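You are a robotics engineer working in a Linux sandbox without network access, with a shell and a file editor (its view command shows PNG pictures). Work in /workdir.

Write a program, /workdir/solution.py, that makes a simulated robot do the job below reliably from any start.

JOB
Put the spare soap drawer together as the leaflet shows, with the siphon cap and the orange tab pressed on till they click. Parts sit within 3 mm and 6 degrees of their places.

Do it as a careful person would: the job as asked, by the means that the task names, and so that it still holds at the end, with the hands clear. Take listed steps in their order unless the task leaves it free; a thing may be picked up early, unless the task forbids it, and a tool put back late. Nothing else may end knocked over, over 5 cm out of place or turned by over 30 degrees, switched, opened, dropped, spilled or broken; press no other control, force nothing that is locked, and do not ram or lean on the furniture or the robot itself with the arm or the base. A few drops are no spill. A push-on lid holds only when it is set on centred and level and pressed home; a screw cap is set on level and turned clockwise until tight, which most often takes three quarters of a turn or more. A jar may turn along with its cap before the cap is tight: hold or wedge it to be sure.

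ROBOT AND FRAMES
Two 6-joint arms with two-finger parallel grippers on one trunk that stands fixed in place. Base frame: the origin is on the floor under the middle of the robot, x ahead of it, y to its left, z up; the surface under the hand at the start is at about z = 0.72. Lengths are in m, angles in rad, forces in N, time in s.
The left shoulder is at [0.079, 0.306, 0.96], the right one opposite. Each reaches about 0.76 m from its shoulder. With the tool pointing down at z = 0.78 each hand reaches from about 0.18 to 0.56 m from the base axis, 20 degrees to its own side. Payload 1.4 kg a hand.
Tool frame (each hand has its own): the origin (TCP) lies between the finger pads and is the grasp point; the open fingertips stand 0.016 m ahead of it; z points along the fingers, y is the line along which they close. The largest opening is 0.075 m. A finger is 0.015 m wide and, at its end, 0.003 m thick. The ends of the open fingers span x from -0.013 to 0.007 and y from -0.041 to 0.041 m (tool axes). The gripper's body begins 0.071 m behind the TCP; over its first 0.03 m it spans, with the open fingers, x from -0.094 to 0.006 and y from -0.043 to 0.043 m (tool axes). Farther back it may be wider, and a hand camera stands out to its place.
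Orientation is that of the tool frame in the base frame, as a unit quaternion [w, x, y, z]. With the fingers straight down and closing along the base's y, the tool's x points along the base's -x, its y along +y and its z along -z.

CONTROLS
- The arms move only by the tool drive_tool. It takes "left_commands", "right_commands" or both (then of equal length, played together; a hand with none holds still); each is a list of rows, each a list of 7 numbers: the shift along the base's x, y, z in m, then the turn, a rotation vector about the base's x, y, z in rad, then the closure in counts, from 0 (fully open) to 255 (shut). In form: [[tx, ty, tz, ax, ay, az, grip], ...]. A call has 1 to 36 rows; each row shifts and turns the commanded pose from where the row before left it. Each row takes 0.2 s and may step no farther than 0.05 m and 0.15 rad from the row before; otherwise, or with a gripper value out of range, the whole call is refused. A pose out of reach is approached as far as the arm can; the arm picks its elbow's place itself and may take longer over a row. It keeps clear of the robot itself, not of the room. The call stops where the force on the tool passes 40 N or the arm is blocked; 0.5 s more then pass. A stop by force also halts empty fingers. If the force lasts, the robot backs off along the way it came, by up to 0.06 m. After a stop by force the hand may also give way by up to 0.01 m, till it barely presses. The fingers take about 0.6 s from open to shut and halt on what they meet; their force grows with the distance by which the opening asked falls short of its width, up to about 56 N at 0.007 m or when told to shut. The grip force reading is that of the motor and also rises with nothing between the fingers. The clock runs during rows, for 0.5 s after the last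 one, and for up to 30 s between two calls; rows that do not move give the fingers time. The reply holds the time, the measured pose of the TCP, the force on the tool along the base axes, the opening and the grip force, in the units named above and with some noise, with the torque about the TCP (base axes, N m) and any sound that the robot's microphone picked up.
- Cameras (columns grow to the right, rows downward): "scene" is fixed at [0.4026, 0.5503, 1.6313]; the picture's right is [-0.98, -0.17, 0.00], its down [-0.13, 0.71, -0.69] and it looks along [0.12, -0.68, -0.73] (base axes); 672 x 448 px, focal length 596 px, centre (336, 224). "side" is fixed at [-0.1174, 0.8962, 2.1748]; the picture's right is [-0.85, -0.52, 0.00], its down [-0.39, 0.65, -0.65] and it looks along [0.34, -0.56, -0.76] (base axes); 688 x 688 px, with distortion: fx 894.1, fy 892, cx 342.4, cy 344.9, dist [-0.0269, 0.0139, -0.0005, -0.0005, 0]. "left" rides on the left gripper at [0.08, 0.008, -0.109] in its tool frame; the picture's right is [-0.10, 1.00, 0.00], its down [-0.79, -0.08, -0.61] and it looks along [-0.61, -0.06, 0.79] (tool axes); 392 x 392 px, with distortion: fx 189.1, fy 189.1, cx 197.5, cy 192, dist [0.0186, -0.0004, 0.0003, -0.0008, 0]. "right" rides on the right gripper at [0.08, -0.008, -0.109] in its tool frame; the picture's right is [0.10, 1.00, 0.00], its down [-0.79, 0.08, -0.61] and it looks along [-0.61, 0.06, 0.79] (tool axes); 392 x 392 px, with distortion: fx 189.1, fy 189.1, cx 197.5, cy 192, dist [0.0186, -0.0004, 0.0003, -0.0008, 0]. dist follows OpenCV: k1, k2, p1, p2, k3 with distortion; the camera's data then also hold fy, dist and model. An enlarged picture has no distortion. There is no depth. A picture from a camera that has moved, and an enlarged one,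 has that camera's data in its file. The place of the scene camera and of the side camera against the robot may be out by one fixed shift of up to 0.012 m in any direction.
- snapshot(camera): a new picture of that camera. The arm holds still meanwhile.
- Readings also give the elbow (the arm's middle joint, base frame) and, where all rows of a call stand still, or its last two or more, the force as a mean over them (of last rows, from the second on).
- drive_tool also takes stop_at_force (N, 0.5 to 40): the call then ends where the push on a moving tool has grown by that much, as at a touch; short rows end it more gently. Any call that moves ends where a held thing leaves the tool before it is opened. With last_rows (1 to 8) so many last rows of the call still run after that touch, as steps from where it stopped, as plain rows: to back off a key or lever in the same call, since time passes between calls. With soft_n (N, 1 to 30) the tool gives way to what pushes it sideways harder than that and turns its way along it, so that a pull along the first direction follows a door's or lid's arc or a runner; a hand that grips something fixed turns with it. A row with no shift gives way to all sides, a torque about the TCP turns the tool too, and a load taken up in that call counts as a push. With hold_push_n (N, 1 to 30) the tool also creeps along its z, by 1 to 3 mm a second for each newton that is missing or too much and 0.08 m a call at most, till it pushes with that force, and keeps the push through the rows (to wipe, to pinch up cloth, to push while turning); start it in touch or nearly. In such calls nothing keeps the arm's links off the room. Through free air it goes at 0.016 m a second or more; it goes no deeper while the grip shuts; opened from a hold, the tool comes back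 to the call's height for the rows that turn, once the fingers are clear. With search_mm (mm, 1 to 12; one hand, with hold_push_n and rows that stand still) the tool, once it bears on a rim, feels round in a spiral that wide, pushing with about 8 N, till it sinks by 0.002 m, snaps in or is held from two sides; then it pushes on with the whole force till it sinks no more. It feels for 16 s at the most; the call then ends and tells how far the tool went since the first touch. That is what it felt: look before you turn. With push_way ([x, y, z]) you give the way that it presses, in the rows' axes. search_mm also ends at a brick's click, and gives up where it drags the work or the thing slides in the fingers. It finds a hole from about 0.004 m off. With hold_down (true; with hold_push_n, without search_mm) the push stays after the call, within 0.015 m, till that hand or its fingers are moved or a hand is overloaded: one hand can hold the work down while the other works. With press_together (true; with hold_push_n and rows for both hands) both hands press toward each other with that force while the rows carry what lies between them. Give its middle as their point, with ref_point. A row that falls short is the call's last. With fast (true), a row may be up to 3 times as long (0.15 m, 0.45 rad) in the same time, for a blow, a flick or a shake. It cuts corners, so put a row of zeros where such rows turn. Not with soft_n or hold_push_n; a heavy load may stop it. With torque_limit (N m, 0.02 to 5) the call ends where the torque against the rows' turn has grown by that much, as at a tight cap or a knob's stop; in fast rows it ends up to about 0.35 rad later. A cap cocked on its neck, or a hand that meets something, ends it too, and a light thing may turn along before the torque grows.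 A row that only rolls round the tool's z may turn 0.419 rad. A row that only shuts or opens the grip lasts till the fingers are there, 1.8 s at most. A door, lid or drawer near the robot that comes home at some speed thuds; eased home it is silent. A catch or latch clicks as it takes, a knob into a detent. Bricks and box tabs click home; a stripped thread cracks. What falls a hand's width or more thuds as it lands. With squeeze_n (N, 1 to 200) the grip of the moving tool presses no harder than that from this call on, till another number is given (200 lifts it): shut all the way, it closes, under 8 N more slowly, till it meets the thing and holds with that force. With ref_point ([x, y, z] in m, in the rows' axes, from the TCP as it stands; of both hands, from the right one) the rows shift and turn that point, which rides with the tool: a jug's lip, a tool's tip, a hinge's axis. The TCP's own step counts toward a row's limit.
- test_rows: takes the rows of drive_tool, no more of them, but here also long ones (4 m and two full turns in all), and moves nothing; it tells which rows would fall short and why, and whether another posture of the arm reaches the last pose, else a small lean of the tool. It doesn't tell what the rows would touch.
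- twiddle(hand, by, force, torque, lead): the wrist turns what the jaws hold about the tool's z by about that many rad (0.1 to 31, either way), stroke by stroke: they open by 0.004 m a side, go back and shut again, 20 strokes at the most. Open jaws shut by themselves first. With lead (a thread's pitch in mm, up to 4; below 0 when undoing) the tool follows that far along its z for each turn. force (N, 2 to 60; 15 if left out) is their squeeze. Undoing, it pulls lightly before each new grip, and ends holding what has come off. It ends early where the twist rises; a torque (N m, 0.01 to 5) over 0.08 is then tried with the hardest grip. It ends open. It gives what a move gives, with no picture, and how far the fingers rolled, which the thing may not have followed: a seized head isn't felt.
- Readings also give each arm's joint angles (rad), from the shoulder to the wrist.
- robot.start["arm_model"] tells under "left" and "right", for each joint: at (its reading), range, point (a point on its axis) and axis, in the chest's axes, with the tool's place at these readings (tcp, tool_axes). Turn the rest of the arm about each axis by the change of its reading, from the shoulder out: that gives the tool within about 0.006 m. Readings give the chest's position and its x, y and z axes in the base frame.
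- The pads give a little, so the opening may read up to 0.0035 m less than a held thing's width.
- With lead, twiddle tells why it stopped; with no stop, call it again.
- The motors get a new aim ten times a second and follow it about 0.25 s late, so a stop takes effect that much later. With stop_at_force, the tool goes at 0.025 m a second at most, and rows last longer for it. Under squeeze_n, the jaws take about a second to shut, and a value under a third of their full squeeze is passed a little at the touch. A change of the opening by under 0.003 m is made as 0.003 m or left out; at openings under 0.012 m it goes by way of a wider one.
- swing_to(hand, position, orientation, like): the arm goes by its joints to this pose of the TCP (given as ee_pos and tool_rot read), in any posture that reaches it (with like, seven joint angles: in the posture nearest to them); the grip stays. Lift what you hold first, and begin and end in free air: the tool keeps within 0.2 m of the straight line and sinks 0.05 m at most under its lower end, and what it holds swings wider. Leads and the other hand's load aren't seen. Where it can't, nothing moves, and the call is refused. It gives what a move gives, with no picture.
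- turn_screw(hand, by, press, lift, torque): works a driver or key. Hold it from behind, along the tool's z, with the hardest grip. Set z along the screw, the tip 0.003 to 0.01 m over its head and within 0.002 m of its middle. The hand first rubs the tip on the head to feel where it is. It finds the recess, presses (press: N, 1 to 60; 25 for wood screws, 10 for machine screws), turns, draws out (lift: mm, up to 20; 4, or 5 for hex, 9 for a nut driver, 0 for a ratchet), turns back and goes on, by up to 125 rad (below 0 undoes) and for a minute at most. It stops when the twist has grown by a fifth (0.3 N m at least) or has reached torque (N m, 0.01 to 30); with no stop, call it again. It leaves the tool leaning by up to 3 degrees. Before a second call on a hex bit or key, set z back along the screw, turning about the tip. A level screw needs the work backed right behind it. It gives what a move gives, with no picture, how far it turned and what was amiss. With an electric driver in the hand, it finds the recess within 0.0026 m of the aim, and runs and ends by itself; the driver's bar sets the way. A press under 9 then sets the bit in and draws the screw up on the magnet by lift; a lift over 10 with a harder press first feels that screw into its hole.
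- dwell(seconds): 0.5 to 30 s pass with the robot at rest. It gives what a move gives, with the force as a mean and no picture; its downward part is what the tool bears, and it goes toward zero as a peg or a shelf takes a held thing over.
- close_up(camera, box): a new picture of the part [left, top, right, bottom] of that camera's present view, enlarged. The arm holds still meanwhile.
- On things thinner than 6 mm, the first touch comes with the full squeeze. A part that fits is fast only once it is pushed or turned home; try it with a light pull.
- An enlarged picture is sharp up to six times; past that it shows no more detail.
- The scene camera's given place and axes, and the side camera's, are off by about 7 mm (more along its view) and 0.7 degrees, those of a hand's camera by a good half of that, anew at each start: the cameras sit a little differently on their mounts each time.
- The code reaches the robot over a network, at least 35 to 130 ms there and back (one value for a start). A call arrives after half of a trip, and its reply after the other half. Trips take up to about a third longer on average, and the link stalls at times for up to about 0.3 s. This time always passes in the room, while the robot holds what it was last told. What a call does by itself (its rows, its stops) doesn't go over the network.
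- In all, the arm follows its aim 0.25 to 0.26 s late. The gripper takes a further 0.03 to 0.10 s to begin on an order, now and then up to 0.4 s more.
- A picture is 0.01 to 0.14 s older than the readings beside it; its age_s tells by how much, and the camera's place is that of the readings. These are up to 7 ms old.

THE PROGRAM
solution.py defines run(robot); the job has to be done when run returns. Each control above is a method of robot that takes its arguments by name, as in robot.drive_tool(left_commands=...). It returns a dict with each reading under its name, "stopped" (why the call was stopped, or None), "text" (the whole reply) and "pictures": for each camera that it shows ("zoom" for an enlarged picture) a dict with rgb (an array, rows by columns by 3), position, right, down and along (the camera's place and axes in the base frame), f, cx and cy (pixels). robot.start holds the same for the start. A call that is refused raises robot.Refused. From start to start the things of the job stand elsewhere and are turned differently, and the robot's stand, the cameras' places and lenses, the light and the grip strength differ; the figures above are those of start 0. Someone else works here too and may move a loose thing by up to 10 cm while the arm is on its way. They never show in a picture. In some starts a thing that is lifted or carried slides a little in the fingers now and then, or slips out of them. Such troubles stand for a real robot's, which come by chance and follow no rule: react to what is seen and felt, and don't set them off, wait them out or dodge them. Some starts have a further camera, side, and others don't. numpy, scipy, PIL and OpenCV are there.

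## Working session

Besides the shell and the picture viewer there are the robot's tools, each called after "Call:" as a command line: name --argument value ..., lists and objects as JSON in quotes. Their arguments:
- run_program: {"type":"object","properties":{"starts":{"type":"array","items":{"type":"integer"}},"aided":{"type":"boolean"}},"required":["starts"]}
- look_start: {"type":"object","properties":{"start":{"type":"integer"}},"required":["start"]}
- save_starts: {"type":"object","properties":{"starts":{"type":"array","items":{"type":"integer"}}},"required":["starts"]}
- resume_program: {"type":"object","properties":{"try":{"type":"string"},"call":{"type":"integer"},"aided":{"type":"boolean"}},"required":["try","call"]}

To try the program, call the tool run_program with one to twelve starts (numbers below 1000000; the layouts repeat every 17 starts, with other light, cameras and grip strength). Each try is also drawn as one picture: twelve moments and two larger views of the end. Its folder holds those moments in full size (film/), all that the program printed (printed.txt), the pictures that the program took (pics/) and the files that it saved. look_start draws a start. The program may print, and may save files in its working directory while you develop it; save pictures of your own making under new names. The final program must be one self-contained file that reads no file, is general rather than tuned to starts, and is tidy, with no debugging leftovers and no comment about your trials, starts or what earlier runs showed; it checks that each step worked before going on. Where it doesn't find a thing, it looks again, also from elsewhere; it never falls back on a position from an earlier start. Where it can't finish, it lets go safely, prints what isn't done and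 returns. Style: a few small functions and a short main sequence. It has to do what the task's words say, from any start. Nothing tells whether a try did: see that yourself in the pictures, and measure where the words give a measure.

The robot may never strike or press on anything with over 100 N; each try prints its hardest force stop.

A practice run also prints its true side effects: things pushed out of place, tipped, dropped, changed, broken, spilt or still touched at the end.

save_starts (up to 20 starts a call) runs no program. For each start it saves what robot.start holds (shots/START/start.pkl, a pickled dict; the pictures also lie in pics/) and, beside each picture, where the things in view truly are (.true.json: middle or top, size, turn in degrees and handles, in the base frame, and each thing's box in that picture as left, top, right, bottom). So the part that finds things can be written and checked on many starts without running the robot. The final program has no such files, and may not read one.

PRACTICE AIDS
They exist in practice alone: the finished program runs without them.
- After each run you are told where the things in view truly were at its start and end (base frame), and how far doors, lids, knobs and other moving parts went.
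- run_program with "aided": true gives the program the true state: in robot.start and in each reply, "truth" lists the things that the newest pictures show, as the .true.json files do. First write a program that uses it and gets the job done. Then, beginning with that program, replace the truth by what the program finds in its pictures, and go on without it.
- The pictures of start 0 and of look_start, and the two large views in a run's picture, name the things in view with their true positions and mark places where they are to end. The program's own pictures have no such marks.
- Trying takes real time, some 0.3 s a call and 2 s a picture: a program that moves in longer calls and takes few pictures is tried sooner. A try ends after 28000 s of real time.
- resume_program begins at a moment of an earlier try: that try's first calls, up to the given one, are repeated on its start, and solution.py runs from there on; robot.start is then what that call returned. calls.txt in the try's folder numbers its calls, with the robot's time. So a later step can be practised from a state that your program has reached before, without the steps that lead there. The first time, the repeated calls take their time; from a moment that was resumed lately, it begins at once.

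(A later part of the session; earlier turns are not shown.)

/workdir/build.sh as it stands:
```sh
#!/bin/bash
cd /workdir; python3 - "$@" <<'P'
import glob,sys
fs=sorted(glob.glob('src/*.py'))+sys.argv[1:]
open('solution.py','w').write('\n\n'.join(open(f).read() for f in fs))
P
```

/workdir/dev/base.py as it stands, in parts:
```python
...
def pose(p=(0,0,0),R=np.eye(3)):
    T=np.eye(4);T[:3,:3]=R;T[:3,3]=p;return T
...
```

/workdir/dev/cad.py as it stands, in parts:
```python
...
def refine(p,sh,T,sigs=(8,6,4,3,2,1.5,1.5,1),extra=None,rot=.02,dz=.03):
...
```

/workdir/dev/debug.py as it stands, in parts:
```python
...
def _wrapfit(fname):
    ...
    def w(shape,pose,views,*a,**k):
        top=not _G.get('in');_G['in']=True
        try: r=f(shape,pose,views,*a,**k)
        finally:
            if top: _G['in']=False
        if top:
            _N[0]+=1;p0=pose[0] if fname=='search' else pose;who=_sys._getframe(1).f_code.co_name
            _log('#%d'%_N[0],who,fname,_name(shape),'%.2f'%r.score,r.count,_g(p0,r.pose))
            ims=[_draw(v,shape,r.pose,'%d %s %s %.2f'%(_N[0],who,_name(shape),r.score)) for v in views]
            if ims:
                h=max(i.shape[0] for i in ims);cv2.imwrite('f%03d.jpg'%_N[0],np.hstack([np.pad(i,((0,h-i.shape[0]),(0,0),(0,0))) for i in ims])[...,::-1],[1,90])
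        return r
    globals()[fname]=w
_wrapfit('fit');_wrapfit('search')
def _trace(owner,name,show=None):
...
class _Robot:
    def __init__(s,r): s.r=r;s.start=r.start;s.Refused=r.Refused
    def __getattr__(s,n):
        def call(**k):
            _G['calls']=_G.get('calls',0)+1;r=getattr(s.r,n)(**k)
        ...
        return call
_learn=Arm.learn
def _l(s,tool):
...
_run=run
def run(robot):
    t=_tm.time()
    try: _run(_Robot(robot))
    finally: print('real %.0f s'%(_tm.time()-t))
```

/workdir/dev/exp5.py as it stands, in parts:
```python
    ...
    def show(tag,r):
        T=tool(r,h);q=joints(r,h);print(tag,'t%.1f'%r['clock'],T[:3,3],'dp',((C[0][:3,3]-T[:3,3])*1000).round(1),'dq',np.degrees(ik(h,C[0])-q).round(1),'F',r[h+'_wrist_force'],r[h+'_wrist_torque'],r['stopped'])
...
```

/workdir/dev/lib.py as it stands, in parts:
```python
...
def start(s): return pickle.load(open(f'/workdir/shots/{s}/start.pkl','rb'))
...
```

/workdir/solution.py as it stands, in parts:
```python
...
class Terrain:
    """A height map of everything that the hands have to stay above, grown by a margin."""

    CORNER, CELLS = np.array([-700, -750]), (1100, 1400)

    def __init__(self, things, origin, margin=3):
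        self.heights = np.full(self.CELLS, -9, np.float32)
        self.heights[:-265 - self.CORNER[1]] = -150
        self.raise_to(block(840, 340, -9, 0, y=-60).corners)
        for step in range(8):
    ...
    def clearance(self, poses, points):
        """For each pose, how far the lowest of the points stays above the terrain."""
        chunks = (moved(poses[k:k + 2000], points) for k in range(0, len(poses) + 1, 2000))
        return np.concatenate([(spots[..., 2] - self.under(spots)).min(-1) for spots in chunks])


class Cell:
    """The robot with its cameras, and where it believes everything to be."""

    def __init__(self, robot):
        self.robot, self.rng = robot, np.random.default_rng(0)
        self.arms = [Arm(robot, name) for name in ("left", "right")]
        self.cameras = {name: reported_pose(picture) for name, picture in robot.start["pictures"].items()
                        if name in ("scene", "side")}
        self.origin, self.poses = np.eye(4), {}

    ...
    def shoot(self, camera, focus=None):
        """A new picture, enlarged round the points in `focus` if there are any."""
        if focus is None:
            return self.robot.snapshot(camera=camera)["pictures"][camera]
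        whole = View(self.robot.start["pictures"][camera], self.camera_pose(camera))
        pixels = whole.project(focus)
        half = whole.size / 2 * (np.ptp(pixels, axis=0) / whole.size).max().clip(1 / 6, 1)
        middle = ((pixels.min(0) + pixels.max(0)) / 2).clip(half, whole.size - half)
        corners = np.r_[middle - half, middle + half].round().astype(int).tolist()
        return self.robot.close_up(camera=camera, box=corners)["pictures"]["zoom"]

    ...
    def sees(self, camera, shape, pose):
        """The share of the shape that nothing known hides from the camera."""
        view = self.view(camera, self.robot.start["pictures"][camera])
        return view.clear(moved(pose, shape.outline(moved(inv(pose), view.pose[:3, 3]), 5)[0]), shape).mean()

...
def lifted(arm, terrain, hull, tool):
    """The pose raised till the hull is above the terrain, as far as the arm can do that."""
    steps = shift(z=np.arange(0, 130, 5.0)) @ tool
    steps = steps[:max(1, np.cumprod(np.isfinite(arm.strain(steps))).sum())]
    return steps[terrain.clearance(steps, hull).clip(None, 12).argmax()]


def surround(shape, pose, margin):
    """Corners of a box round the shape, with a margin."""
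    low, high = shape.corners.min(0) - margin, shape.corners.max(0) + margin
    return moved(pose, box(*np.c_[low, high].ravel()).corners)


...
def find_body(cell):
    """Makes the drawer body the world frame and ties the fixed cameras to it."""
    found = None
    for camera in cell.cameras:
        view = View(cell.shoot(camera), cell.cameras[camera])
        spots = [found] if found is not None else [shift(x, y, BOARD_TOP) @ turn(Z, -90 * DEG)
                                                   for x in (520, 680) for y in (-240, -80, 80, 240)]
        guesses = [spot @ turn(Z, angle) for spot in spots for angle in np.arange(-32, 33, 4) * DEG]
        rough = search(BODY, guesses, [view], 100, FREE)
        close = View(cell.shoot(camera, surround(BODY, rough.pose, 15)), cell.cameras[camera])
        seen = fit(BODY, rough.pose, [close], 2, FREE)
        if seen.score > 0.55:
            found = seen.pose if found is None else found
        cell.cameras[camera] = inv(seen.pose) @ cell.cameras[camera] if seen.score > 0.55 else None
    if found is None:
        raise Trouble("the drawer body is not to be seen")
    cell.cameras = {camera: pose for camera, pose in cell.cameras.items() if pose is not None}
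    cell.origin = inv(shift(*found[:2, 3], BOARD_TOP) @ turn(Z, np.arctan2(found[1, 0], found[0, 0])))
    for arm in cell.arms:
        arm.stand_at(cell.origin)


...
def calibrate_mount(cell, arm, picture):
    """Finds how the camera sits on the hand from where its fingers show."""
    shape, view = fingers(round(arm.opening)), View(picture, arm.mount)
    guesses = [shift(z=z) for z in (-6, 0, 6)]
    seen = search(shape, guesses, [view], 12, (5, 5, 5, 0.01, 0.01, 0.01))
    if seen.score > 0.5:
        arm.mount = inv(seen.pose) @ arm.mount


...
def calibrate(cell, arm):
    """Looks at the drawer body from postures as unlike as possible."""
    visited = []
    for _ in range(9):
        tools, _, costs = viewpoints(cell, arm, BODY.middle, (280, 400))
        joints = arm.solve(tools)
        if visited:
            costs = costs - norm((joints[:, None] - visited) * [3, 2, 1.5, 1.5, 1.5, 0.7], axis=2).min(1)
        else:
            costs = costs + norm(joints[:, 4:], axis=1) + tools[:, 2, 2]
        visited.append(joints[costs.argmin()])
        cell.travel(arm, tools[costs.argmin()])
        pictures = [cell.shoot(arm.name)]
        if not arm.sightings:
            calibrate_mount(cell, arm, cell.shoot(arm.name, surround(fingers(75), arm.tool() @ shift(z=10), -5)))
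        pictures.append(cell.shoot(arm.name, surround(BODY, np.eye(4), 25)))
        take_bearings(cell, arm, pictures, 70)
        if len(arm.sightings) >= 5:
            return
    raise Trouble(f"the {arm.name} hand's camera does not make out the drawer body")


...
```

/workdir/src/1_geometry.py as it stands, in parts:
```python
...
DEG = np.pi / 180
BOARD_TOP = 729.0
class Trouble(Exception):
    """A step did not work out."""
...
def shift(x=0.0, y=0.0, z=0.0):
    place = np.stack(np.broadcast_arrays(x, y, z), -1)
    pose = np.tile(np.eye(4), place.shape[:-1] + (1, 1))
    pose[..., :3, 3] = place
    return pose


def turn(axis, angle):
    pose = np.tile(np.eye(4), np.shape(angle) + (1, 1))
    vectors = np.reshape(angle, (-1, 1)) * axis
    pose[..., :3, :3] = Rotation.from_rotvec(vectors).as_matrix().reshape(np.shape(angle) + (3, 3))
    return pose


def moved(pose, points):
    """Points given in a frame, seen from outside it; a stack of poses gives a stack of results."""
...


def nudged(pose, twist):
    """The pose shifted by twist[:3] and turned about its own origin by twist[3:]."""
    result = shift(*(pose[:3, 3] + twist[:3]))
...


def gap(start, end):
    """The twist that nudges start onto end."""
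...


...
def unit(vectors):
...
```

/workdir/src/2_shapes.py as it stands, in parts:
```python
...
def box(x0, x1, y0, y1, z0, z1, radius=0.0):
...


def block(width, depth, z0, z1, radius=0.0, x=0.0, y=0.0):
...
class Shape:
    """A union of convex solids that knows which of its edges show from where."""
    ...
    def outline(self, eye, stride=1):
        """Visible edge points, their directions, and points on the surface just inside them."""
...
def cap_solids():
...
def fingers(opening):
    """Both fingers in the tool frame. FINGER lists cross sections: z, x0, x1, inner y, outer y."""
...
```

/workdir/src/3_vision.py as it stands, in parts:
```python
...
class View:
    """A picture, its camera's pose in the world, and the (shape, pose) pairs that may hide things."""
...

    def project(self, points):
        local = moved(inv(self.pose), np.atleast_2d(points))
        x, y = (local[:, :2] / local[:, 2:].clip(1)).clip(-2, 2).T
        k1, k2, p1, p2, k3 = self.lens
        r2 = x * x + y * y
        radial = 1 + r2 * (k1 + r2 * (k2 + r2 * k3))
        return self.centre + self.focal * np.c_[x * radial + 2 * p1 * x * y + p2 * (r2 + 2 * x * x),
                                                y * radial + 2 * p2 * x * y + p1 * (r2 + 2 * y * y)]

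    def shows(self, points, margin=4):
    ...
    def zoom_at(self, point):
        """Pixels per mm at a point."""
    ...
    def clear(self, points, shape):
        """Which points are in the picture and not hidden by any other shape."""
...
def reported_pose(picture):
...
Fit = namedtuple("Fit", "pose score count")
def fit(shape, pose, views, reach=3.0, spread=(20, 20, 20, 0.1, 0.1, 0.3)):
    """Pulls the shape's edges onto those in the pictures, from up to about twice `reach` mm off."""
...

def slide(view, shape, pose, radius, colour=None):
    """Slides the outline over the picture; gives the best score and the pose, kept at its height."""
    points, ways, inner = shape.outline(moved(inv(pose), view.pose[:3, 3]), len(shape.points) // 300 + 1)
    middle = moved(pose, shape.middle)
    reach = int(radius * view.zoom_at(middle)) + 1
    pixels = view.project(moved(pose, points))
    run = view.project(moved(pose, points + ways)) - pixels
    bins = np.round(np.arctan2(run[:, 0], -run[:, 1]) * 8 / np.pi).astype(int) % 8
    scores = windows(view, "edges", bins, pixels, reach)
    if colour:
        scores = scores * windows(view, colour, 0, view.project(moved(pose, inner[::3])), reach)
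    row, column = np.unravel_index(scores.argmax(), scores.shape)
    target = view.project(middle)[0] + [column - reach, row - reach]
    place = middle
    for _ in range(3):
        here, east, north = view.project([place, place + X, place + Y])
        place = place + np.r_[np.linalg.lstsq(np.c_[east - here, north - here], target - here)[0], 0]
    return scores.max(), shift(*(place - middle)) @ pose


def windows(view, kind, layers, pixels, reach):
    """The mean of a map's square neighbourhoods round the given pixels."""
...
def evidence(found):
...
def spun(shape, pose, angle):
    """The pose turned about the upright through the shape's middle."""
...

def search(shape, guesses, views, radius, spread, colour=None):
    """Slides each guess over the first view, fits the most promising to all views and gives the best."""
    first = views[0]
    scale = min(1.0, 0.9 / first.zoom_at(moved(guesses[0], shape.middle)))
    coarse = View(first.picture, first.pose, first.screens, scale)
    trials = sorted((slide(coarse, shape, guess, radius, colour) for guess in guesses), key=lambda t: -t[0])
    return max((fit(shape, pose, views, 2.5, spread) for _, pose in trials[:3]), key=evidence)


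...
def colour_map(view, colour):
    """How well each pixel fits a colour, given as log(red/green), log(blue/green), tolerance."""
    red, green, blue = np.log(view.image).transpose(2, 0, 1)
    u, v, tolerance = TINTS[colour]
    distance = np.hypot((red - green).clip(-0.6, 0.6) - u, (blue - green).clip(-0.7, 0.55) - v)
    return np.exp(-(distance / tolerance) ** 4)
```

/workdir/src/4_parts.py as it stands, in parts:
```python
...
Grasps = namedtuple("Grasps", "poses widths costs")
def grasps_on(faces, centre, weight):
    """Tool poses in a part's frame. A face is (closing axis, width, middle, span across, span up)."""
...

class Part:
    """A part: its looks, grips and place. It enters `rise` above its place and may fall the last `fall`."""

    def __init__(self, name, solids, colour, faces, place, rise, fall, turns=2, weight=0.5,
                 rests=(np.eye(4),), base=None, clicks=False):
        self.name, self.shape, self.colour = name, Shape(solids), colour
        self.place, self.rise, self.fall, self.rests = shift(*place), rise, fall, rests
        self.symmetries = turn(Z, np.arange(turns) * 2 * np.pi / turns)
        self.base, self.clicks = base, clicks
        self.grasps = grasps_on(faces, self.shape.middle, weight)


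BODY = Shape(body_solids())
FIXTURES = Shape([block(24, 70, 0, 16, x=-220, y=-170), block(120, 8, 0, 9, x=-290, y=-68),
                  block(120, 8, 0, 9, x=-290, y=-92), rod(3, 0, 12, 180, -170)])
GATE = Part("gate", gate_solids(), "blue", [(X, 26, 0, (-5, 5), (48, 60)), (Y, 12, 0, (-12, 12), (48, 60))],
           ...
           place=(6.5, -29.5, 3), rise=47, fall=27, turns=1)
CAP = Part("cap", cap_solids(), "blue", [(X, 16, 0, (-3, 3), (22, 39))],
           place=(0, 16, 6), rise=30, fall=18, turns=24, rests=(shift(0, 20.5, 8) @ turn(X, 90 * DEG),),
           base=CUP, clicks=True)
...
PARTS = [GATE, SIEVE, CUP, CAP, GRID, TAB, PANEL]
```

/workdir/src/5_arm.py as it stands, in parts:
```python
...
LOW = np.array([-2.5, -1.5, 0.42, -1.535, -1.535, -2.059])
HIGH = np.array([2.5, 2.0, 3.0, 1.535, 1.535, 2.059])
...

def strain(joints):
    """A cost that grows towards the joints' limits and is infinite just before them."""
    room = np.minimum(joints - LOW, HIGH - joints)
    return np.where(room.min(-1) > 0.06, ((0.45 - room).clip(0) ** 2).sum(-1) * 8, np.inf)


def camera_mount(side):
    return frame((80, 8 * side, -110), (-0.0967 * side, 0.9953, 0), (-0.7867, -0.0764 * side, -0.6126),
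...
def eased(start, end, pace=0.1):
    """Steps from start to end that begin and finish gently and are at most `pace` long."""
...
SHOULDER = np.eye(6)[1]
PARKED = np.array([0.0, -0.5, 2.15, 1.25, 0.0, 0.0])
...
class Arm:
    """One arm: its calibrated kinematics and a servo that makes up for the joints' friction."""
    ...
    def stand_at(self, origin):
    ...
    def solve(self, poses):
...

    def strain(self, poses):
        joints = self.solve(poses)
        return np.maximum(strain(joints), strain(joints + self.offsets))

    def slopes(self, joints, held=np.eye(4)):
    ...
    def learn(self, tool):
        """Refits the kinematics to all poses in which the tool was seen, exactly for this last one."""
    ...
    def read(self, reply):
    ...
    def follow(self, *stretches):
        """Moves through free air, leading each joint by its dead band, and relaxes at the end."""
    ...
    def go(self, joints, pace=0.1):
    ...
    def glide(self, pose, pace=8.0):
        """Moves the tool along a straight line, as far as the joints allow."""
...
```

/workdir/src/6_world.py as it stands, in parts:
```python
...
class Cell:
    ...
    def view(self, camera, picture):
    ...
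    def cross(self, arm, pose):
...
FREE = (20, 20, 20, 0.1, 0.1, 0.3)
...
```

```bash
cd /workdir && python3 - <<'E'
s=open('src/3_vision.py').read()
s=s.replace('''def slide(view, shape, pose, radius, colour=None):
    """Slides the outline over the picture; gives the best score and the pose, kept at its height."""''','''def slide(view, shape, pose, radius, colour=None, level=True):
    """Slides the outline over the picture, at its height or else round the camera; gives score and pose."""''')
s=s.replace('''    return scores.max(), shift(*(place - middle)) @ pose
''','''    if level:
        return scores.max(), shift(*(place - middle)) @ pose
    eye = view.pose[:3, 3]
    swing = np.cross(unit(middle - eye), unit(place - eye))
    return scores.max(), nudged(shift(*eye), np.r_[0, 0, 0, swing]) @ shift(*-eye) @ pose
''')
s=s[:s.index('def search(')]+'''def search(shape, guesses, views, radius, spread, colour=None, level=True, tries=4):
    """Slides each guess over the first view, fits the most promising to all views and gives the best."""
    first = views[0]
    scale = min(1.0, 0.9 / first.zoom_at(moved(guesses[0], shape.middle)))
    coarse = View(first.picture, first.pose, first.screens, scale)
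    trials = sorted((slide(coarse, shape, guess, radius, colour, level) for guess in guesses),
                    key=lambda trial: -trial[0])
    reach = np.clip(shape.size / 50, 2.0, 4.5)
    return max((fit(shape, pose, views, reach, spread) for _, pose in trials[:tries]), key=evidence)


def along_sight(view, shape, pose, depths, rolls=(0,)):
    """The pose at other depths along the line of sight and rolled about it."""
    middle = moved(pose, shape.middle)
    sight = unit(middle - view.pose[:3, 3])
    return [shift(*(middle + depth * sight)) @ turn(sight, roll * DEG) @ shift(*-middle) @ pose
            for depth in depths for roll in rolls]


'''+s[s.index('TINTS = '):]
open('src/3_vision.py','w').write(s)
E
cat > /tmp/a.py <<'E'
exec(open('/workdir/dev/lib.py').read())
import pickle
rng=np.random.default_rng(1);ok=n=0;T=0
for ps,C,sc in pickle.load(open('/tmp/lock.pkl','rb')):
    if sc<.7: continue
    o=[]
    for k in range(3):
        W=shift(0,80,-130);C2=C@W@nudged(np.eye(4),np.r_[rng.normal(0,9,3),rng.normal(0,2.7*DEG,3)])@inv(W)
        vs=[View(p,C2) for p in ps];t=time.time()
        r=search(BODY,along_sight(vs[0],BODY,np.eye(4),range(-30,31,10),range(-8,9,2)),vs,70,FREE,level=False,tries=5)
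        T+=time.time()-t;e=gap(C,inv(r.pose)@C2);good=norm(e[:3])<3;n+=1;ok+=good;o.append('%.2f%s'%(r.score,'' if good else '!'))
    print(*o,end=' | ')
print(ok,n,T/n)
for s in range(17):
    st=start(s)
    for n in('left','right'):
        v=View(st['pictures'][n],camera_mount(1 if n=='left' else -1))
        r=search(fingers(75),along_sight(v,fingers(75),np.eye(4),range(-16,17,2)),[v],10,(8,8,8,.01,.01,.01),tries=6)
        print('%.2f'%r.score,end=' ')
E
python3 /tmp/a.py
```

```text
0.54! 0.71 0.70 | 0.69 0.69 0.66 | 0.76 0.76 0.76 | 0.72 0.72 0.72 | 0.72 0.72 0.72 | 0.85 0.86 0.85 | 0.81 0.81 0.81 | 0.72 0.72 0.72 | 0.86! 0.86! 0.86! | 0.84 0.84 0.84 | 0.85 0.85 0.85 | 0.81 0.81 0.81 | 0.76 0.76 0.76 | 0.74 0.74 0.74 | 0.83 0.83 0.83 | 0.38! 0.77 0.77 | 0.86 0.65! 0.86 | 0.86 0.86 0.59! | 0.85 0.85 0.86 | 0.82 0.51! 0.82 | 0.85 0.85 0.67! | 54 63 2.103083746773856
0.73 0.75 0.75 0.66 0.69 0.75 0.76 0.72 0.74 0.69 0.72 0.71 0.74 0.75 0.78 0.77 0.79 0.76 0.76 0.78 0.53 0.81 0.73 0.74 0.73 0.70 0.76 0.75 0.77 0.53 0.74 0.73 0.76 0.79 
```

```bash
cd /workdir && python3 - <<'E'
s=open('src/3_vision.py').read()
s=s[:s.index('def search(')]+'''def refine(shape, pose, views, spread):
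    """Fits from the pose and from a wall's thickness beside it, since parallel edges look alike."""
    best = fit(shape, pose, views, 2.0, spread)
    for _ in range(3):
        starts = [shift(*step) @ best.pose for step in 2.5 * np.vstack([AXES, -AXES])]
        rival = max((fit(shape, start, views, 1.2, spread) for start in starts), key=evidence)
        if rival.score < best.score + 0.02:
            break
        best = rival
    return best


def search(shape, guesses, views, radius, spread, level=True, tries=4):
    """Slides each guess over the first view, fits the most promising to all views and gives the best."""
    first = views[0]
    coarse = first.scaled(0.9 / first.zoom_at(moved(guesses[0], shape.middle)))
    trials = sorted((slide(coarse, shape, guess, radius, level=level) for guess in guesses),
                    key=lambda trial: -trial[0])
    reach = np.clip(shape.size / 50, 2.0, 4.5)
    best = max((fit(shape, pose, views, reach, spread) for _, pose in trials[:tries]), key=evidence)
    return refine(shape, best.pose, views, spread)


'''+s[s.index('def along_sight'):]
s=s.replace('''    def project(self, points):''','''    def scaled(self, scale):
        return View(self.picture, self.pose, self.screens, min(1.0, scale))

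    def project(self, points):''')
s=s.replace('''    """How well each pixel fits a colour, given as log(red/green), log(blue/green), tolerance."""''','''    """How well each pixel fits a colour (log red/green, log blue/green, tolerance); known things count less."""''')
s=s.replace('''    return np.exp(-(distance / tolerance) ** 4)''','''    unknown = np.ones_like(distance)
    for shape, pose in view.screens:
        for solid in shape.solids:
            cv2.fillConvexPoly(unknown, cv2.convexHull(view.project(moved(pose, solid.corners)).astype(np.int32)), 0.4)
    return unknown * np.exp(-(distance / tolerance) ** 4)''')
open('src/3_vision.py','w').write(s)

s=open('src/4_parts.py').read()
s=s[:s.index('class Part:')]+'''class Part:
    """A part: its looks, grips and place. It enters `rise` above its place and may fall the last `fall`."""

    def __init__(self, name, solids, colour, faces, place, rise, fall, turns=2, weight=0.5,
                 rest=np.eye(4), base=None, clicks=False):
        self.name, self.shape, self.colour = name, Shape(solids), colour
        self.place, self.rise, self.fall, self.rest = shift(*place), rise, fall, rest
        self.symmetries = turn(Z, np.arange(turns) * 2 * np.pi / turns)
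        self.two_faced, self.base, self.clicks = turns != 2, base, clicks
        poses, widths, costs = grasps_on(faces, moved(rest, self.shape.middle), weight)
        self.grasps = Grasps(inv(rest) @ poses, widths, costs)
        self.levers = np.r_[1, 1, 1, 20, 20, 0.4 * np.ptp(self.shape.corners[:, :2], axis=0).max()]


'''+s[s.index('BODY = '):]
s=s.replace('''CAP = Part("cap", cap_solids(), "blue", [(X, 16, 0, (-3, 3), (22, 39))],
           place=(0, 16, 6), rise=30, fall=18, turns=24, rests=(shift(0, 20.5, 8) @ turn(X, 90 * DEG),),''','''CAP = Part("cap", cap_solids(), "blue", [(X, 16, 0, (-19, 19), (5, 11)), (Y, 41, 0, (-5, 5), (4, 13))],
           place=(0, 16, 6), rise=30, fall=18, turns=24, rest=shift(0, 20.5, 8) @ turn(X, 90 * DEG),''')
open('src/4_parts.py','w').write(s)
E
cat > src/6_world.py <<'E'
# ---------------------------------------------------------------- the work place

TABLE, BOARD = box(-700, 700, -265, 400, -150, -9), block(840, 340, -9, 0, y=-60)
WALL = box(550, 700, -750, 400, 0, 900)
LEAFLET = [box(-330, 330, 135 + 10 * step, 400, 0, 34 * (step + 1)) for step in range(8)]
ANY_LOOSE_PART = box(-460, 500, -270, 135, 0, 68)
TRUNK = [box(-300, 150, -450, 450, 0, 860), box(-300, 90, -110, 110, 0, 1600)]


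class Terrain:
    """A height map of everything that the hands have to stay above, grown by a margin."""

    CORNER, CELLS = np.array([-700, -750]), (1100, 1400)

    def __init__(self, groups, margin=3):
        self.heights = np.full(self.CELLS, -150, np.float32)
        for solids, pose in groups:
            for solid in solids:
                self.raise_to(moved(pose, solid.corners))
        form = cv2.MORPH_ELLIPSE if margin < 6 else cv2.MORPH_RECT
        self.heights = cv2.dilate(self.heights, cv2.getStructuringElement(form, (2 * margin + 1,) * 2))

    def raise_to(self, corners):
        cells = np.round(corners[:, :2] - self.CORNER).astype(np.int32)
        low, high = cells.min(0).clip(0), cells.max(0).clip(0) + 1
        patch = self.heights[low[1]:high[1], low[0]:high[0]]
        if patch.size:
            mask = cv2.fillConvexPoly(np.zeros(patch.shape, np.uint8), cv2.convexHull(cells - low), 1) > 0
            patch[mask] = np.maximum(patch[mask], corners[:, 2].max())

    def under(self, points):
        cells = (points[..., :2] - self.CORNER + 0.5).astype(int).clip(0, np.array(self.CELLS[::-1]) - 1)
        return self.heights[cells[..., 1], cells[..., 0]]

    def clearance(self, poses, points):
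        """For each pose, how far the lowest of the points stays above the terrain."""
        chunks = (moved(poses[k:k + 2000], points) for k in range(0, len(poses) + 1, 2000))
        return np.concatenate([(spots[..., 2] - self.under(spots)).min(-1) for spots in chunks])


class Cell:
    """The robot with its cameras, and where it believes everything to be."""

    def __init__(self, robot):
        self.robot, self.rng = robot, np.random.default_rng(0)
        self.arms = [Arm(robot, name) for name in ("left", "right")]
        self.cameras = {name: reported_pose(picture) for name, picture in robot.start["pictures"].items()
                        if name in ("scene", "side")}
        self.origin, self.poses, self.done = np.eye(4), {}, []

    def things(self, without=None):
        parts = [(part.shape, pose) for part, pose in self.poses.items() if part is not without]
        return [(BODY, np.eye(4)), (FIXTURES, np.eye(4))] + parts

    def terrain(self, without=None, margin=3, extra=()):
        things = [(shape.solids, pose) for shape, pose in self.things(without)]
        room = [TABLE, BOARD, WALL, *LEAFLET, *extra]
        return Terrain([(room, np.eye(4)), (TRUNK, self.origin)] + things, margin)

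    def airspace(self):
        """A terrain for long moves, which holds wherever the loose parts may be."""
        return self.terrain(margin=20, extra=[ANY_LOOSE_PART])

    def goal(self, part):
        return self.poses[part.base] @ part.place if part.base else part.place

    def camera_pose(self, camera):
        return self.cameras[camera] if camera in self.cameras else self.arms[camera == "right"].camera()

    def view(self, camera, picture):
        loads = [(arm.part.shape, arm.tool() @ arm.held) for arm in self.arms if arm.part]
        links = [link for arm in self.arms for link in arm.links()]
        return View(picture, self.camera_pose(camera), self.things() + loads + links)

    def shoot(self, camera, focus=None):
        """A new picture, enlarged round the points in `focus` if there are any."""
        if focus is None:
            return self.robot.snapshot(camera=camera)["pictures"][camera]
        whole = View(self.robot.start["pictures"][camera], self.camera_pose(camera))
        pixels = whole.project(focus).clip(0, whole.size)
        half = whole.size / 2 * (np.ptp(pixels, axis=0) / whole.size).max().clip(1 / 6, 1)
        middle = ((pixels.min(0) + pixels.max(0)) / 2).clip(half, whole.size - half)
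        corners = np.r_[middle - half, middle + half].round().astype(int).tolist()
        return self.robot.close_up(camera=camera, box=corners)["pictures"]["zoom"]

    def look(self, camera, focus=None):
        return self.view(camera, self.shoot(camera, focus))

    def sees(self, camera, shape, pose):
        """The share of the shape that nothing known hides from the camera."""
        return share_seen(self.view(camera, self.robot.start["pictures"][camera]), shape, pose)

    def travel(self, arm, pose):
        """Parks the other arm; takes the tool straight up and over everything, to above the pose."""
        self.park(self.arms[arm.side > 0])
        self.cross(arm, pose)

    def park(self, arm):
        if abs(arm.joints - PARKED).max() > 0.15:
            self.cross(arm, arm.tool(PARKED))

    def cross(self, arm, pose):
        terrain, hull = self.airspace(), arm.hull()
        start = lifted(arm, terrain, hull, arm.tool())
        if start[2, 3] > arm.tool()[2, 3] + 5:
            arm.glide(start, 12)
        path = eased(arm.joints, arm.solve(lifted(arm, terrain, hull, pose)).clip(LOW, HIGH))
        leans = np.arange(0, 0.6, 0.03)
        room = terrain.clearance(arm.tool(path[:, None] - np.outer(leans, SHOULDER)).reshape(-1, 4, 4), hull)
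        needed = leans[room.reshape(len(path), -1).clip(None, 25).argmax(1)]
        arch = (needed - 0.03 * abs(np.subtract.outer(*[np.arange(len(path))] * 2))).max(1)
        high = path - np.outer(arch, SHOULDER)
        arm.follow(eased(arm.joints, high[0]), high, eased(high[-1], path[-1], 0.04))


def lifted(arm, terrain, hull, tool):
    """The pose raised till the hull is above the terrain, as far as the arm can do that."""
    steps = shift(z=np.arange(0, 130, 5.0)) @ tool
    steps = steps[:1 + np.cumprod(arm.room(steps[1:]) > 0.02).sum()]
    return steps[terrain.clearance(steps, hull).clip(None, 10).argmax()]


def share_seen(view, shape, pose):
    return view.clear(moved(pose, shape.outline(moved(inv(pose), view.pose[:3, 3]), 3)[0]), shape).mean()


def surround(shape, pose, margin):
    """Corners of a box round the shape, with a margin."""
    low, high = shape.corners.min(0) - margin, shape.corners.max(0) + margin
    return moved(pose, box(*np.c_[low, high].ravel()).corners)


# ---------------------------------------------------------------- getting one's bearings

FREE = (20, 20, 20, 0.1, 0.1, 0.3)


def find_body(cell):
    """Makes the drawer body the world frame and ties the fixed cameras to it."""
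    found = None
    for camera in cell.cameras:
        view = View(cell.shoot(camera), cell.cameras[camera])
        spots = [found] if found is not None else [shift(x, y, BOARD_TOP) @ turn(Z, -90 * DEG)
                                                   for x in (520, 680) for y in (-240, -80, 80, 240)]
        guesses = [spot @ turn(Z, angle) for spot in spots for angle in np.arange(-32, 33, 4) * DEG]
        rough = search(BODY, guesses, [view], 100, FREE)
        close = View(cell.shoot(camera, surround(BODY, rough.pose, 15)), cell.cameras[camera])
        seen = refine(BODY, rough.pose, [close], FREE)
        if seen.score > 0.55:
            found = seen.pose if found is None else found
        cell.cameras[camera] = inv(seen.pose) @ cell.cameras[camera] if seen.score > 0.55 else None
    if found is None:
        raise Trouble("the drawer body is not to be seen")
    cell.cameras = {camera: pose for camera, pose in cell.cameras.items() if pose is not None}
    cell.origin = inv(shift(*found[:2, 3], BOARD_TOP) @ turn(Z, np.arctan2(found[1, 0], found[0, 0])))
    for arm in cell.arms:
        arm.stand_at(cell.origin)


def viewpoints(cell, arm, point, distances):
    """Tool poses from which the hand camera has the point in its free upper half, sight lines and costs."""
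    heading, lean, roll, distance = cell.rng.uniform(
        [-np.pi, 0, -np.pi, distances[0]], [np.pi, 62 * DEG, np.pi, distances[1]], (12000, 4)).T
    sights = shift(*point) @ turn(Z, heading) @ turn(X, np.pi - lean) @ turn(Z, roll) @ shift(z=-distance)
    tools = sights @ turn(X, -22 * DEG) @ inv(arm.mount)
    costs = arm.strain(tools)
    good = np.flatnonzero(costs < 0.6)
    good = good[cell.airspace().clearance(tools[good], arm.hull()) > 35]
    return tools[good], sights[good, :3, 2], costs[good]


def calibrate_mount(cell, arm):
    """Finds how the camera sits on the hand from where its fingers show."""
    shape = fingers(round(arm.opening))
    view = View(cell.shoot(arm.name, surround(shape, arm.tool() @ shift(z=10), -5)), arm.mount)
    guesses = along_sight(view, shape, np.eye(4), range(-18, 19, 2))
    seen = search(shape, guesses, [view], 12, (8, 8, 8, 0.01, 0.01, 0.01), tries=8)
    if seen.score > 0.66:
        arm.mount = inv(seen.pose) @ arm.mount
    return seen.score > 0.66


def take_bearings(cell, arm):
    """Corrects the arm's kinematics by how the drawer body lies in a picture from its hand."""
    view = cell.look(arm.name, surround(BODY, np.eye(4), 25 if arm.sightings else 50))
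    guesses = along_sight(view, BODY, np.eye(4), range(-30, 31, 10), range(-8, 9, 2))
    seen = search(BODY, guesses, [view], 70, FREE, level=False, tries=5)
    if seen.score > 0.7 and seen.count > 300:
        arm.learn(inv(seen.pose) @ arm.tool())


def calibrate(cell, arm):
    """Looks at the drawer body from postures as unlike as possible."""
    visited, mounted = [np.array([0, 0, 3, 0, 0, 0])], False
    for _ in range(12):
        tools, sights, costs = viewpoints(cell, arm, BODY.middle, (280, 400))
        joints = arm.solve(tools)
        novelty = norm((joints[:, None] - visited) * [3, 2, 1.5, 1.5, 1.5, 0.7], axis=2).min(1)
        best = np.argmin(costs + 3 * sights[:, 2] - novelty * (1 if arm.sightings else 0.2))
        visited.append(joints[best])
        cell.travel(arm, tools[best])
        mounted = mounted or calibrate_mount(cell, arm)
        if mounted:
            take_bearings(cell, arm)
        if len(arm.sightings) >= 5:
            return
    raise Trouble(f"the {arm.name} hand's camera does not make out the drawer body")
E
cat > src/7_find.py <<'E'
# ---------------------------------------------------------------- finding the parts

RESTING = (10, 10, 2, 0.03, 0.03, 0.2)
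TILES = [shift(x, y) for x in range(-390, 480, 130) for y in (-200, -70, 60)]
LOOKOUTS = [(x, y, 20) for y in (-130, 30) for x in (-280, 280, -140, 140)] + [(0, -170, 20)]
GOOD_SCORE = 0.58


def has_colour(view, part, pose, radius):
    inner = (part.shape.points[::20] + part.shape.middle) / 2
    middle = moved(pose, part.shape.middle)
    reach = int(radius * view.zoom_at(middle)) + 1
    return (view.shows(middle, -reach)[0]
            and windows(view, part.colour, 0, view.project(moved(pose, inner)), reach).max() > 0.45)


def rough_poses(cell, part, views):
    """A few likely poses of a part anywhere on the board, best first."""
    lies = turn(Z, np.arange(0, np.pi, min(0.26, 12 / part.shape.size))) @ part.rest
    trials = [slide(view, part.shape, tile @ lie, 70, part.colour) for view in views for tile in TILES
              if has_colour(view, part, tile @ part.rest, 70) for lie in lies]
    taken = Terrain([(shape.solids, pose) for shape, pose in cell.things() if shape is not FIXTURES], 0)
    poses = []
    for _, pose in sorted(trials, key=lambda trial: -trial[0]):
        free = np.mean(taken.under(moved(pose, part.shape.points)) > 0) < 0.15
        if free and all(norm(gap(pose, other)[:2]) > 15 for other in poses):
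            poses.append(pose)
    return poses[:4]


def close_views(cell, part, pose, cameras, margin=18):
    """Close-ups of a pose from those of the cameras that see it, the best view first."""
    shares = {camera: cell.sees(camera, part.shape, pose) for camera in cameras}
    return [cell.look(camera, surround(part.shape, pose, margin))
            for camera in sorted(shares, key=shares.get, reverse=True) if shares[camera] > 0.25]


def examine(part, pose, views, radius=10):
    """The part's best fit near a pose, and by how much evidence that beats the opposite heading."""
    if not views:
        return Fit(pose, 0.0, 0), 0.0
    angles = np.arange(-2, 3) * 6 / part.shape.size
    fits = [search(part.shape, [spun(part.shape, pose, flip + angle) for angle in angles], views, radius, RESTING)
            for flip in (0, np.pi)[:1 + part.two_faced]]
    return max(fits, key=evidence), abs(evidence(fits[0]) - evidence(fits[-1]))


def spot(cell, part, cameras):
    """Searches whole pictures of these cameras and checks each likely place in close-ups."""
    best = Fit(None, 0.0, 0)
    for pose in rough_poses(cell, part, [cell.look(camera).scaled(1) for camera in cameras]):
        seen, _ = examine(part, pose, close_views(cell, part, pose, {*cameras, *cell.cameras}))
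        best = max(best, seen, key=evidence)
        if best.score > 0.72:
            break
    return best.pose if best.score > GOOD_SCORE and best.count > 40 else None


def peer_at(cell, point, distances, liking=lambda sights: 2 * sights[:, 2]):
    """Brings the better hand's camera to look at a point, and gives that arm."""
    options = []
    for arm in cell.arms:
        tools, sights, costs = viewpoints(cell, arm, point, distances)
        options += [(cost, arm, tool) for cost, tool in zip(costs + liking(sights), tools)]
    if not options:
        raise Trouble("no hand gets a view there")
    _, arm, tool = min(options, key=lambda option: option[0])
    cell.travel(arm, tool)
    return arm


def find(cell, part):
    """Looks for a part with the fixed cameras and, failing that, from the hands."""
    cell.poses.pop(part, None)
    for arm in cell.arms:
        cell.park(arm)
    pose = spot(cell, part, list(cell.cameras))
    for point in LOOKOUTS:
        if pose is None:
            pose = spot(cell, part, [peer_at(cell, point, (230, 400)).name])
    if pose is None:
        raise Trouble(f"the {part.name} is not to be found")
    cell.poses[part] = pose
E
python3 - <<'E'
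s=open('/workdir/src/5_arm.py').read()
s=s.replace('''def strain(joints):
    """A cost that grows towards the joints' limits and is infinite just before them."""
    room = np.minimum(joints - LOW, HIGH - joints)
    return np.where(room.min(-1) > 0.06, ((0.45 - room).clip(0) ** 2).sum(-1) * 8, np.inf)


''','')
s=s.replace('''    def strain(self, poses):
        joints = self.solve(poses)
        return np.maximum(strain(joints), strain(joints + self.offsets))
''','''    def leeway(self, poses):
        """How far each joint would stay from its limits."""
        joints = self.solve(poses)
        return np.minimum(joints - LOW + self.offsets.clip(None, 0), HIGH - joints - self.offsets.clip(0))

    def room(self, poses):
        return self.leeway(poses).min(-1)

    def strain(self, poses, least=0.06):
        """A cost that grows towards the joints' limits and is infinite just before them."""
        leeway = self.leeway(poses)
        return np.where(leeway.min(-1) > least, 8 * ((0.45 - leeway).clip(0) ** 2).sum(-1), np.inf)
''')
open('/workdir/src/5_arm.py','w').write(s)
E
mv src/7_plan.py src/8_plan.py
cat > dev/exp11.py <<'E'
def run(robot):
    cell=Cell(robot)
    for arm in cell.arms: arm.go(PARKED)
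    find_body(cell)
    for part in PARTS:
        pose=spot(cell,part,list(cell.cameras))
        if pose is not None: cell.poses[part]=pose
        print('==',part.name,'MISSING' if pose is None else _vs(cell,part,pose))
E
python3 - <<'E'
s=open('/workdir/dev/debug.py').read()
s=s.replace("_wrapfit('fit');_wrapfit('search')","_wrapfit('fit');_wrapfit('search');_wrapfit('refine')")
s=s.replace("who=_sys._getframe(1).f_code.co_name","who=_sys._getframe(1).f_code.co_name;who=_sys._getframe(2).f_code.co_name if who[0]=='<' else who")
s=s.replace("s.r=r;s.start=r.start;s.Refused=r.Refused","""
        s.r=r;s.start=r.start;s.Refused=r.Refused
        for t in r.start.get('truth') or []: _G.setdefault('truth',{})[t['name'].split()[-1]]=t""")
s=s.replace("_learn=Arm.learn","""def _vs(cell,part,pose):
    t=_G.get('truth',{}).get(part.name);b=_G.get('truth',{}).get('body')
    mid=moved(pose,part.shape.middle);yaw=np.arctan2(*(pose[1::-1,2] if part is CAP else pose[1::-1,0]))/DEG
    if not t or not b: return mid,round(yaw,1)
    B=shift(*1000*np.array(b['centre'][:2]),729)@turn(Z,b['yaw']*DEG)
    return mid,'err',mid-moved(inv(B),1000*np.array(t['centre'])),round((yaw-t['yaw']+b['yaw']+90)%360-90,1)
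_learn=Arm.learn""")
s=s.replace("""    try: _run(_Robot(robot))
    finally: print('real %.0f s'%(_tm.time()-t))""","""    import builtins;P=builtins.print;f=open('log.txt','w')
    def p(*a):
        P(*a,file=f);f.flush()
        if not str(a[0]).startswith('[') and not _G.get('quiet'): P(*a)
    globals()['print']=p
    try: _run(_Robot(robot))
    finally: print('real %.0f s, %d calls'%(_tm.time()-t,_G.get('calls',0)))""")
open('/workdir/dev/debug.py','w').write(s)
E
echo "_G['quiet']=True" > dev/quiet.py
./build.sh dev/exp11.py dev/debug.py dev/quiet.py && python3 -c "import solution"
```

```text
(no output)
```

Call:
run_program --starts '[0,1,2,3,4,5,6,7,8]' --aided true

```text
start 0: the program ran to its end; ended at 86 s after 44 calls; force stops 0; side effects: none; picture: runs/017_start0/film.png
truly, at the start (base frame, m): liquid gate middle [0.496, 0.041, 0.759], turned -13.0 degrees; powder sieve middle [0.622, 0.008, 0.76], turned -51.0 degrees; softener cup middle [0.536, -0.501, 0.757], turned -158.0 degrees; softener grid middle [0.398, -0.499, 0.74], turned 130.0 degrees; drawer front panel middle [0.671, 0.129, 0.763], turned 162.0 degrees; siphon cap middle [0.548, -0.398, 0.737], turned 24.0 degrees; release tab middle [0.505, -0.331, 0.736], turned -41.0 degrees; soap drawer board middle [0.555, -0.198, 0.732], turned -103.0 degrees; soap drawer body middle [0.614, -0.211, 0.758], turned -103.0 degrees
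truly, at the end (base frame, m): liquid gate middle [0.496, 0.041, 0.759], turned -13.0 degrees; powder sieve middle [0.622, 0.008, 0.76], turned -51.0 degrees; softener cup middle [0.536, -0.501, 0.757], turned -158.0 degrees; softener grid middle [0.398, -0.499, 0.74], turned 130.0 degrees; drawer front panel middle [0.671, 0.129, 0.763], turned 162.0 degrees; siphon cap middle [0.548, -0.398, 0.737], turned 24.0 degrees; release tab middle [0.505, -0.331, 0.736], turned -41.0 degrees; soap drawer board middle [0.555, -0.198, 0.732], turned -103.0 degrees

start 1: the program ran to its end; ended at 63 s after 40 calls; force stops 0; side effects: none; picture: runs/017_start1/film.png
truly, at the start (base frame, m): liquid gate middle [0.495, 0.229, 0.759], turned 5.0 degrees; powder sieve middle [0.592, 0.152, 0.76], turned -20.0 degrees; softener cup middle [0.523, -0.101, 0.757], turned -70.0 degrees; softener grid middle [0.544, -0.372, 0.74], turned -125.0 degrees; drawer front panel middle [0.479, 0.118, 0.763], turned -69.0 degrees; siphon cap middle [0.446, -0.013, 0.733], turned 133.0 degrees; release tab middle [0.508, -0.282, 0.736], turned -140.0 degrees; door middle [-0.107, -0.692, 0.999], turned to 0.0 degrees (shut 0.0, open 100.0)
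truly, at the end (base frame, m): liquid gate middle [0.495, 0.229, 0.759], turned 5.0 degrees; powder sieve middle [0.592, 0.152, 0.76], turned -20.0 degrees; softener cup middle [0.523, -0.101, 0.757], turned -70.0 degrees; softener grid middle [0.544, -0.372, 0.74], turned -125.0 degrees; drawer front panel middle [0.479, 0.118, 0.763], turned -69.0 degrees; siphon cap middle [0.446, -0.013, 0.733], turned 133.0 degrees; release tab middle [0.508, -0.282, 0.736], turned -140.0 degrees
truly, parts that move: door turns from 0 (shut) to 100 (open) degrees: 0 at the start, 0 to 0 on the way, 0 at the end

start 2: the program ran to its end; ended at 104 s after 54 calls; force stops 0; side effects: none; picture: runs/017_start2/film.png
truly, at the start (base frame, m): liquid gate middle [0.456, 0.194, 0.759], turned -11.0 degrees; powder sieve middle [0.657, 0.25, 0.76], turned 99.0 degrees; softener cup middle [0.528, -0.263, 0.757], turned -5.0 degrees; softener grid middle [0.38, -0.42, 0.74], turned -88.0 degrees; drawer front panel middle [0.616, 0.077, 0.763], turned -176.0 degrees; siphon cap middle [0.467, -0.193, 0.737], turned 63.0 degrees; release tab middle [0.335, -0.158, 0.736], turned 93.0 degrees; soap drawer board middle [0.521, -0.043, 0.732], turned -101.0 degrees; soap drawer body middle [0.58, -0.055, 0.758], turned -101.0 degrees
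truly, at the end (base frame, m): liquid gate middle [0.456, 0.194, 0.759], turned -11.0 degrees; powder sieve middle [0.657, 0.25, 0.76], turned 99.0 degrees; softener cup middle [0.528, -0.263, 0.757], turned -5.0 degrees; softener grid middle [0.38, -0.42, 0.74], turned -88.0 degrees; drawer front panel middle [0.616, 0.077, 0.763], turned -176.0 degrees; siphon cap middle [0.467, -0.193, 0.737], turned 63.0 degrees; release tab middle [0.335, -0.158, 0.736], turned 93.0 degrees

start 3: the program ran to its end; ended at 74 s after 40 calls; force stops 0; side effects: none; picture: runs/017_start3/film.png
truly, at the start (base frame, m): liquid gate middle [0.339, 0.218, 0.759], turned 3.0 degrees; powder sieve middle [0.275, 0.325, 0.76], turned -174.0 degrees; softener cup middle [0.429, -0.156, 0.757], turned 32.0 degrees; softener grid middle [0.323, -0.337, 0.736], turned 96.0 degrees; drawer front panel middle [0.471, 0.258, 0.763], turned 78.0 degrees; siphon cap middle [0.44, -0.368, 0.737], turned 20.0 degrees; release tab middle [0.33, -0.089, 0.736], turned 159.0 degrees; soap drawer board middle [0.46, 0.004, 0.732], turned -87.0 degrees; soap drawer body middle [0.52, 0.007, 0.758], turned -87.0 degrees
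truly, at the end (base frame, m): liquid gate middle [0.339, 0.218, 0.759], turned 3.0 degrees; powder sieve middle [0.275, 0.325, 0.76], turned -174.0 degrees; softener cup middle [0.429, -0.156, 0.757], turned 32.0 degrees; softener grid middle [0.323, -0.337, 0.736], turned 96.0 degrees; drawer front panel middle [0.471, 0.258, 0.763], turned 78.0 degrees; siphon cap middle [0.44, -0.368, 0.737], turned 20.0 degrees; release tab middle [0.33, -0.089, 0.736], turned 159.0 degrees

start 4: the program ran to its end; ended at 72 s after 40 calls; force stops 0; side effects: none; picture: runs/017_start4/film.png
truly, at the start (base frame, m): liquid gate middle [0.347, 0.318, 0.759], turned 9.0 degrees; powder sieve middle [0.295, 0.393, 0.76], turned -63.0 degrees; softener cup middle [0.554, -0.282, 0.757], turned -163.0 degrees; softener grid middle [0.438, -0.281, 0.74], turned 136.0 degrees; drawer front panel middle [0.525, 0.363, 0.763], turned 82.0 degrees; siphon cap middle [0.594, -0.164, 0.737], turned -7.0 degrees; release tab middle [0.537, -0.031, 0.736], turned 36.0 degrees
truly, at the end (base frame, m): liquid gate middle [0.347, 0.318, 0.759], turned 9.0 degrees; powder sieve middle [0.295, 0.393, 0.76], turned -63.0 degrees; softener cup middle [0.554, -0.282, 0.757], turned -163.0 degrees; softener grid middle [0.438, -0.281, 0.74], turned 136.0 degrees; drawer front panel middle [0.525, 0.363, 0.763], turned 82.0 degrees; siphon cap middle [0.594, -0.164, 0.737], turned -7.0 degrees; release tab middle [0.537, -0.031, 0.736], turned 36.0 degrees; soap drawer board middle [0.489, 0.117, 0.732], turned -81.0 degrees; soap drawer body middle [0.548, 0.126, 0.758], turned -81.0 degrees

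start 5: the program ran to its end; ended at 70 s after 39 calls; force stops 0; side effects: none; picture: runs/017_start5/film.png
truly, at the start (base frame, m): liquid gate middle [0.459, 0.148, 0.759], turned 13.0 degrees; powder sieve middle [0.506, 0.03, 0.76], turned -54.0 degrees; softener cup middle [0.454, -0.052, 0.757], turned -169.0 degrees; softener grid middle [0.541, -0.409, 0.74], turned 154.0 degrees; drawer front panel middle [0.541, 0.238, 0.763], turned -77.0 degrees; siphon cap middle [0.744, -0.268, 0.737], turned 51.0 degrees; release tab middle [0.617, -0.16, 0.736], turned 64.0 degrees
truly, at the end (base frame, m): liquid gate middle [0.459, 0.148, 0.759], turned 13.0 degrees; powder sieve middle [0.506, 0.03, 0.76], turned -54.0 degrees; softener cup middle [0.454, -0.052, 0.757], turned -169.0 degrees; softener grid middle [0.541, -0.409, 0.74], turned 154.0 degrees; drawer front panel middle [0.541, 0.238, 0.763], turned -77.0 degrees; siphon cap middle [0.744, -0.268, 0.737], turned 51.0 degrees; release tab middle [0.617, -0.16, 0.736], turned 64.0 degrees

start 6: the program ran to its end; ended at 90 s after 44 calls; force stops 0; side effects: none; picture: runs/017_start6/film.png
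truly, at the start (base frame, m): liquid gate middle [0.387, 0.181, 0.759], turned -7.0 degrees; powder sieve middle [0.539, 0.091, 0.76], turned -51.0 degrees; softener cup middle [0.43, -0.404, 0.757], turned -36.0 degrees; softener grid middle [0.262, -0.397, 0.74], turned -174.0 degrees; drawer front panel middle [0.566, 0.231, 0.763], turned 102.0 degrees; siphon cap middle [0.374, -0.14, 0.737], turned -40.0 degrees; release tab middle [0.287, -0.07, 0.734], turned 66.0 degrees; soap drawer board middle [0.468, -0.052, 0.732], turned -97.0 degrees; soap drawer body middle [0.528, -0.059, 0.758], turned -97.0 degrees
truly, at the end (base frame, m): liquid gate middle [0.387, 0.181, 0.759], turned -7.0 degrees; powder sieve middle [0.539, 0.091, 0.76], turned -51.0 degrees; softener cup middle [0.43, -0.404, 0.757], turned -36.0 degrees; softener grid middle [0.262, -0.397, 0.74], turned -174.0 degrees; drawer front panel middle [0.566, 0.231, 0.763], turned 102.0 degrees; siphon cap middle [0.374, -0.14, 0.737], turned -40.0 degrees; release tab middle [0.287, -0.07, 0.734], turned 66.0 degrees; soap drawer board middle [0.468, -0.052, 0.732], turned -97.0 degrees

start 7: the program ran to its end; ended at 82 s after 43 calls; force stops 0; side effects: none; picture: runs/017_start7/film.png
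truly, at the start (base frame, m): liquid gate middle [0.413, 0.263, 0.759], turned 9.0 degrees; powder sieve middle [0.452, 0.143, 0.76], turned 84.0 degrees; softener cup middle [0.522, -0.299, 0.757], turned -148.0 degrees; softener grid middle [0.438, -0.06, 0.74], turned -142.0 degrees; drawer front panel middle [0.584, 0.273, 0.763], turned -106.0 degrees; siphon cap middle [0.466, 0.034, 0.737], turned -160.0 degrees; release tab middle [0.593, -0.191, 0.736], turned 52.0 degrees; soap drawer board middle [0.557, 0.064, 0.732], turned -81.0 degrees; soap drawer body middle [0.617, 0.074, 0.758], turned -81.0 degrees
truly, at the end (base frame, m): liquid gate middle [0.413, 0.263, 0.759], turned 9.0 degrees; powder sieve middle [0.452, 0.143, 0.76], turned 84.0 degrees; softener cup middle [0.522, -0.299, 0.757], turned -148.0 degrees; softener grid middle [0.438, -0.06, 0.74], turned -142.0 degrees; drawer front panel middle [0.584, 0.273, 0.763], turned -106.0 degrees; siphon cap middle [0.466, 0.034, 0.737], turned -160.0 degrees; release tab middle [0.593, -0.191, 0.736], turned 52.0 degrees

start 8: the program ran to its end; ended at 85 s after 48 calls; force stops 0; side effects: none; picture: runs/017_start8/film.png
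truly, at the start (base frame, m): liquid gate middle [0.46, 0.171, 0.759], turned -5.0 degrees; powder sieve middle [0.635, 0.273, 0.76], turned -141.0 degrees; softener cup middle [0.452, -0.299, 0.757], turned 118.0 degrees; softener grid middle [0.553, -0.339, 0.74], turned -14.0 degrees; drawer front panel middle [0.647, 0.144, 0.763], turned 177.0 degrees; siphon cap middle [0.372, -0.458, 0.737], turned -104.0 degrees; release tab middle [0.426, -0.071, 0.736], turned -20.0 degrees
truly, at the end (base frame, m): liquid gate middle [0.46, 0.171, 0.759], turned -5.0 degrees; powder sieve middle [0.635, 0.273, 0.76], turned -141.0 degrees; softener cup middle [0.452, -0.299, 0.757], turned 118.0 degrees; softener grid middle [0.553, -0.339, 0.74], turned -14.0 degrees; drawer front panel middle [0.647, 0.144, 0.763], turned 177.0 degrees; siphon cap middle [0.372, -0.458, 0.737], turned -104.0 degrees; release tab middle [0.426, -0.071, 0.736], turned -20.0 degrees
```

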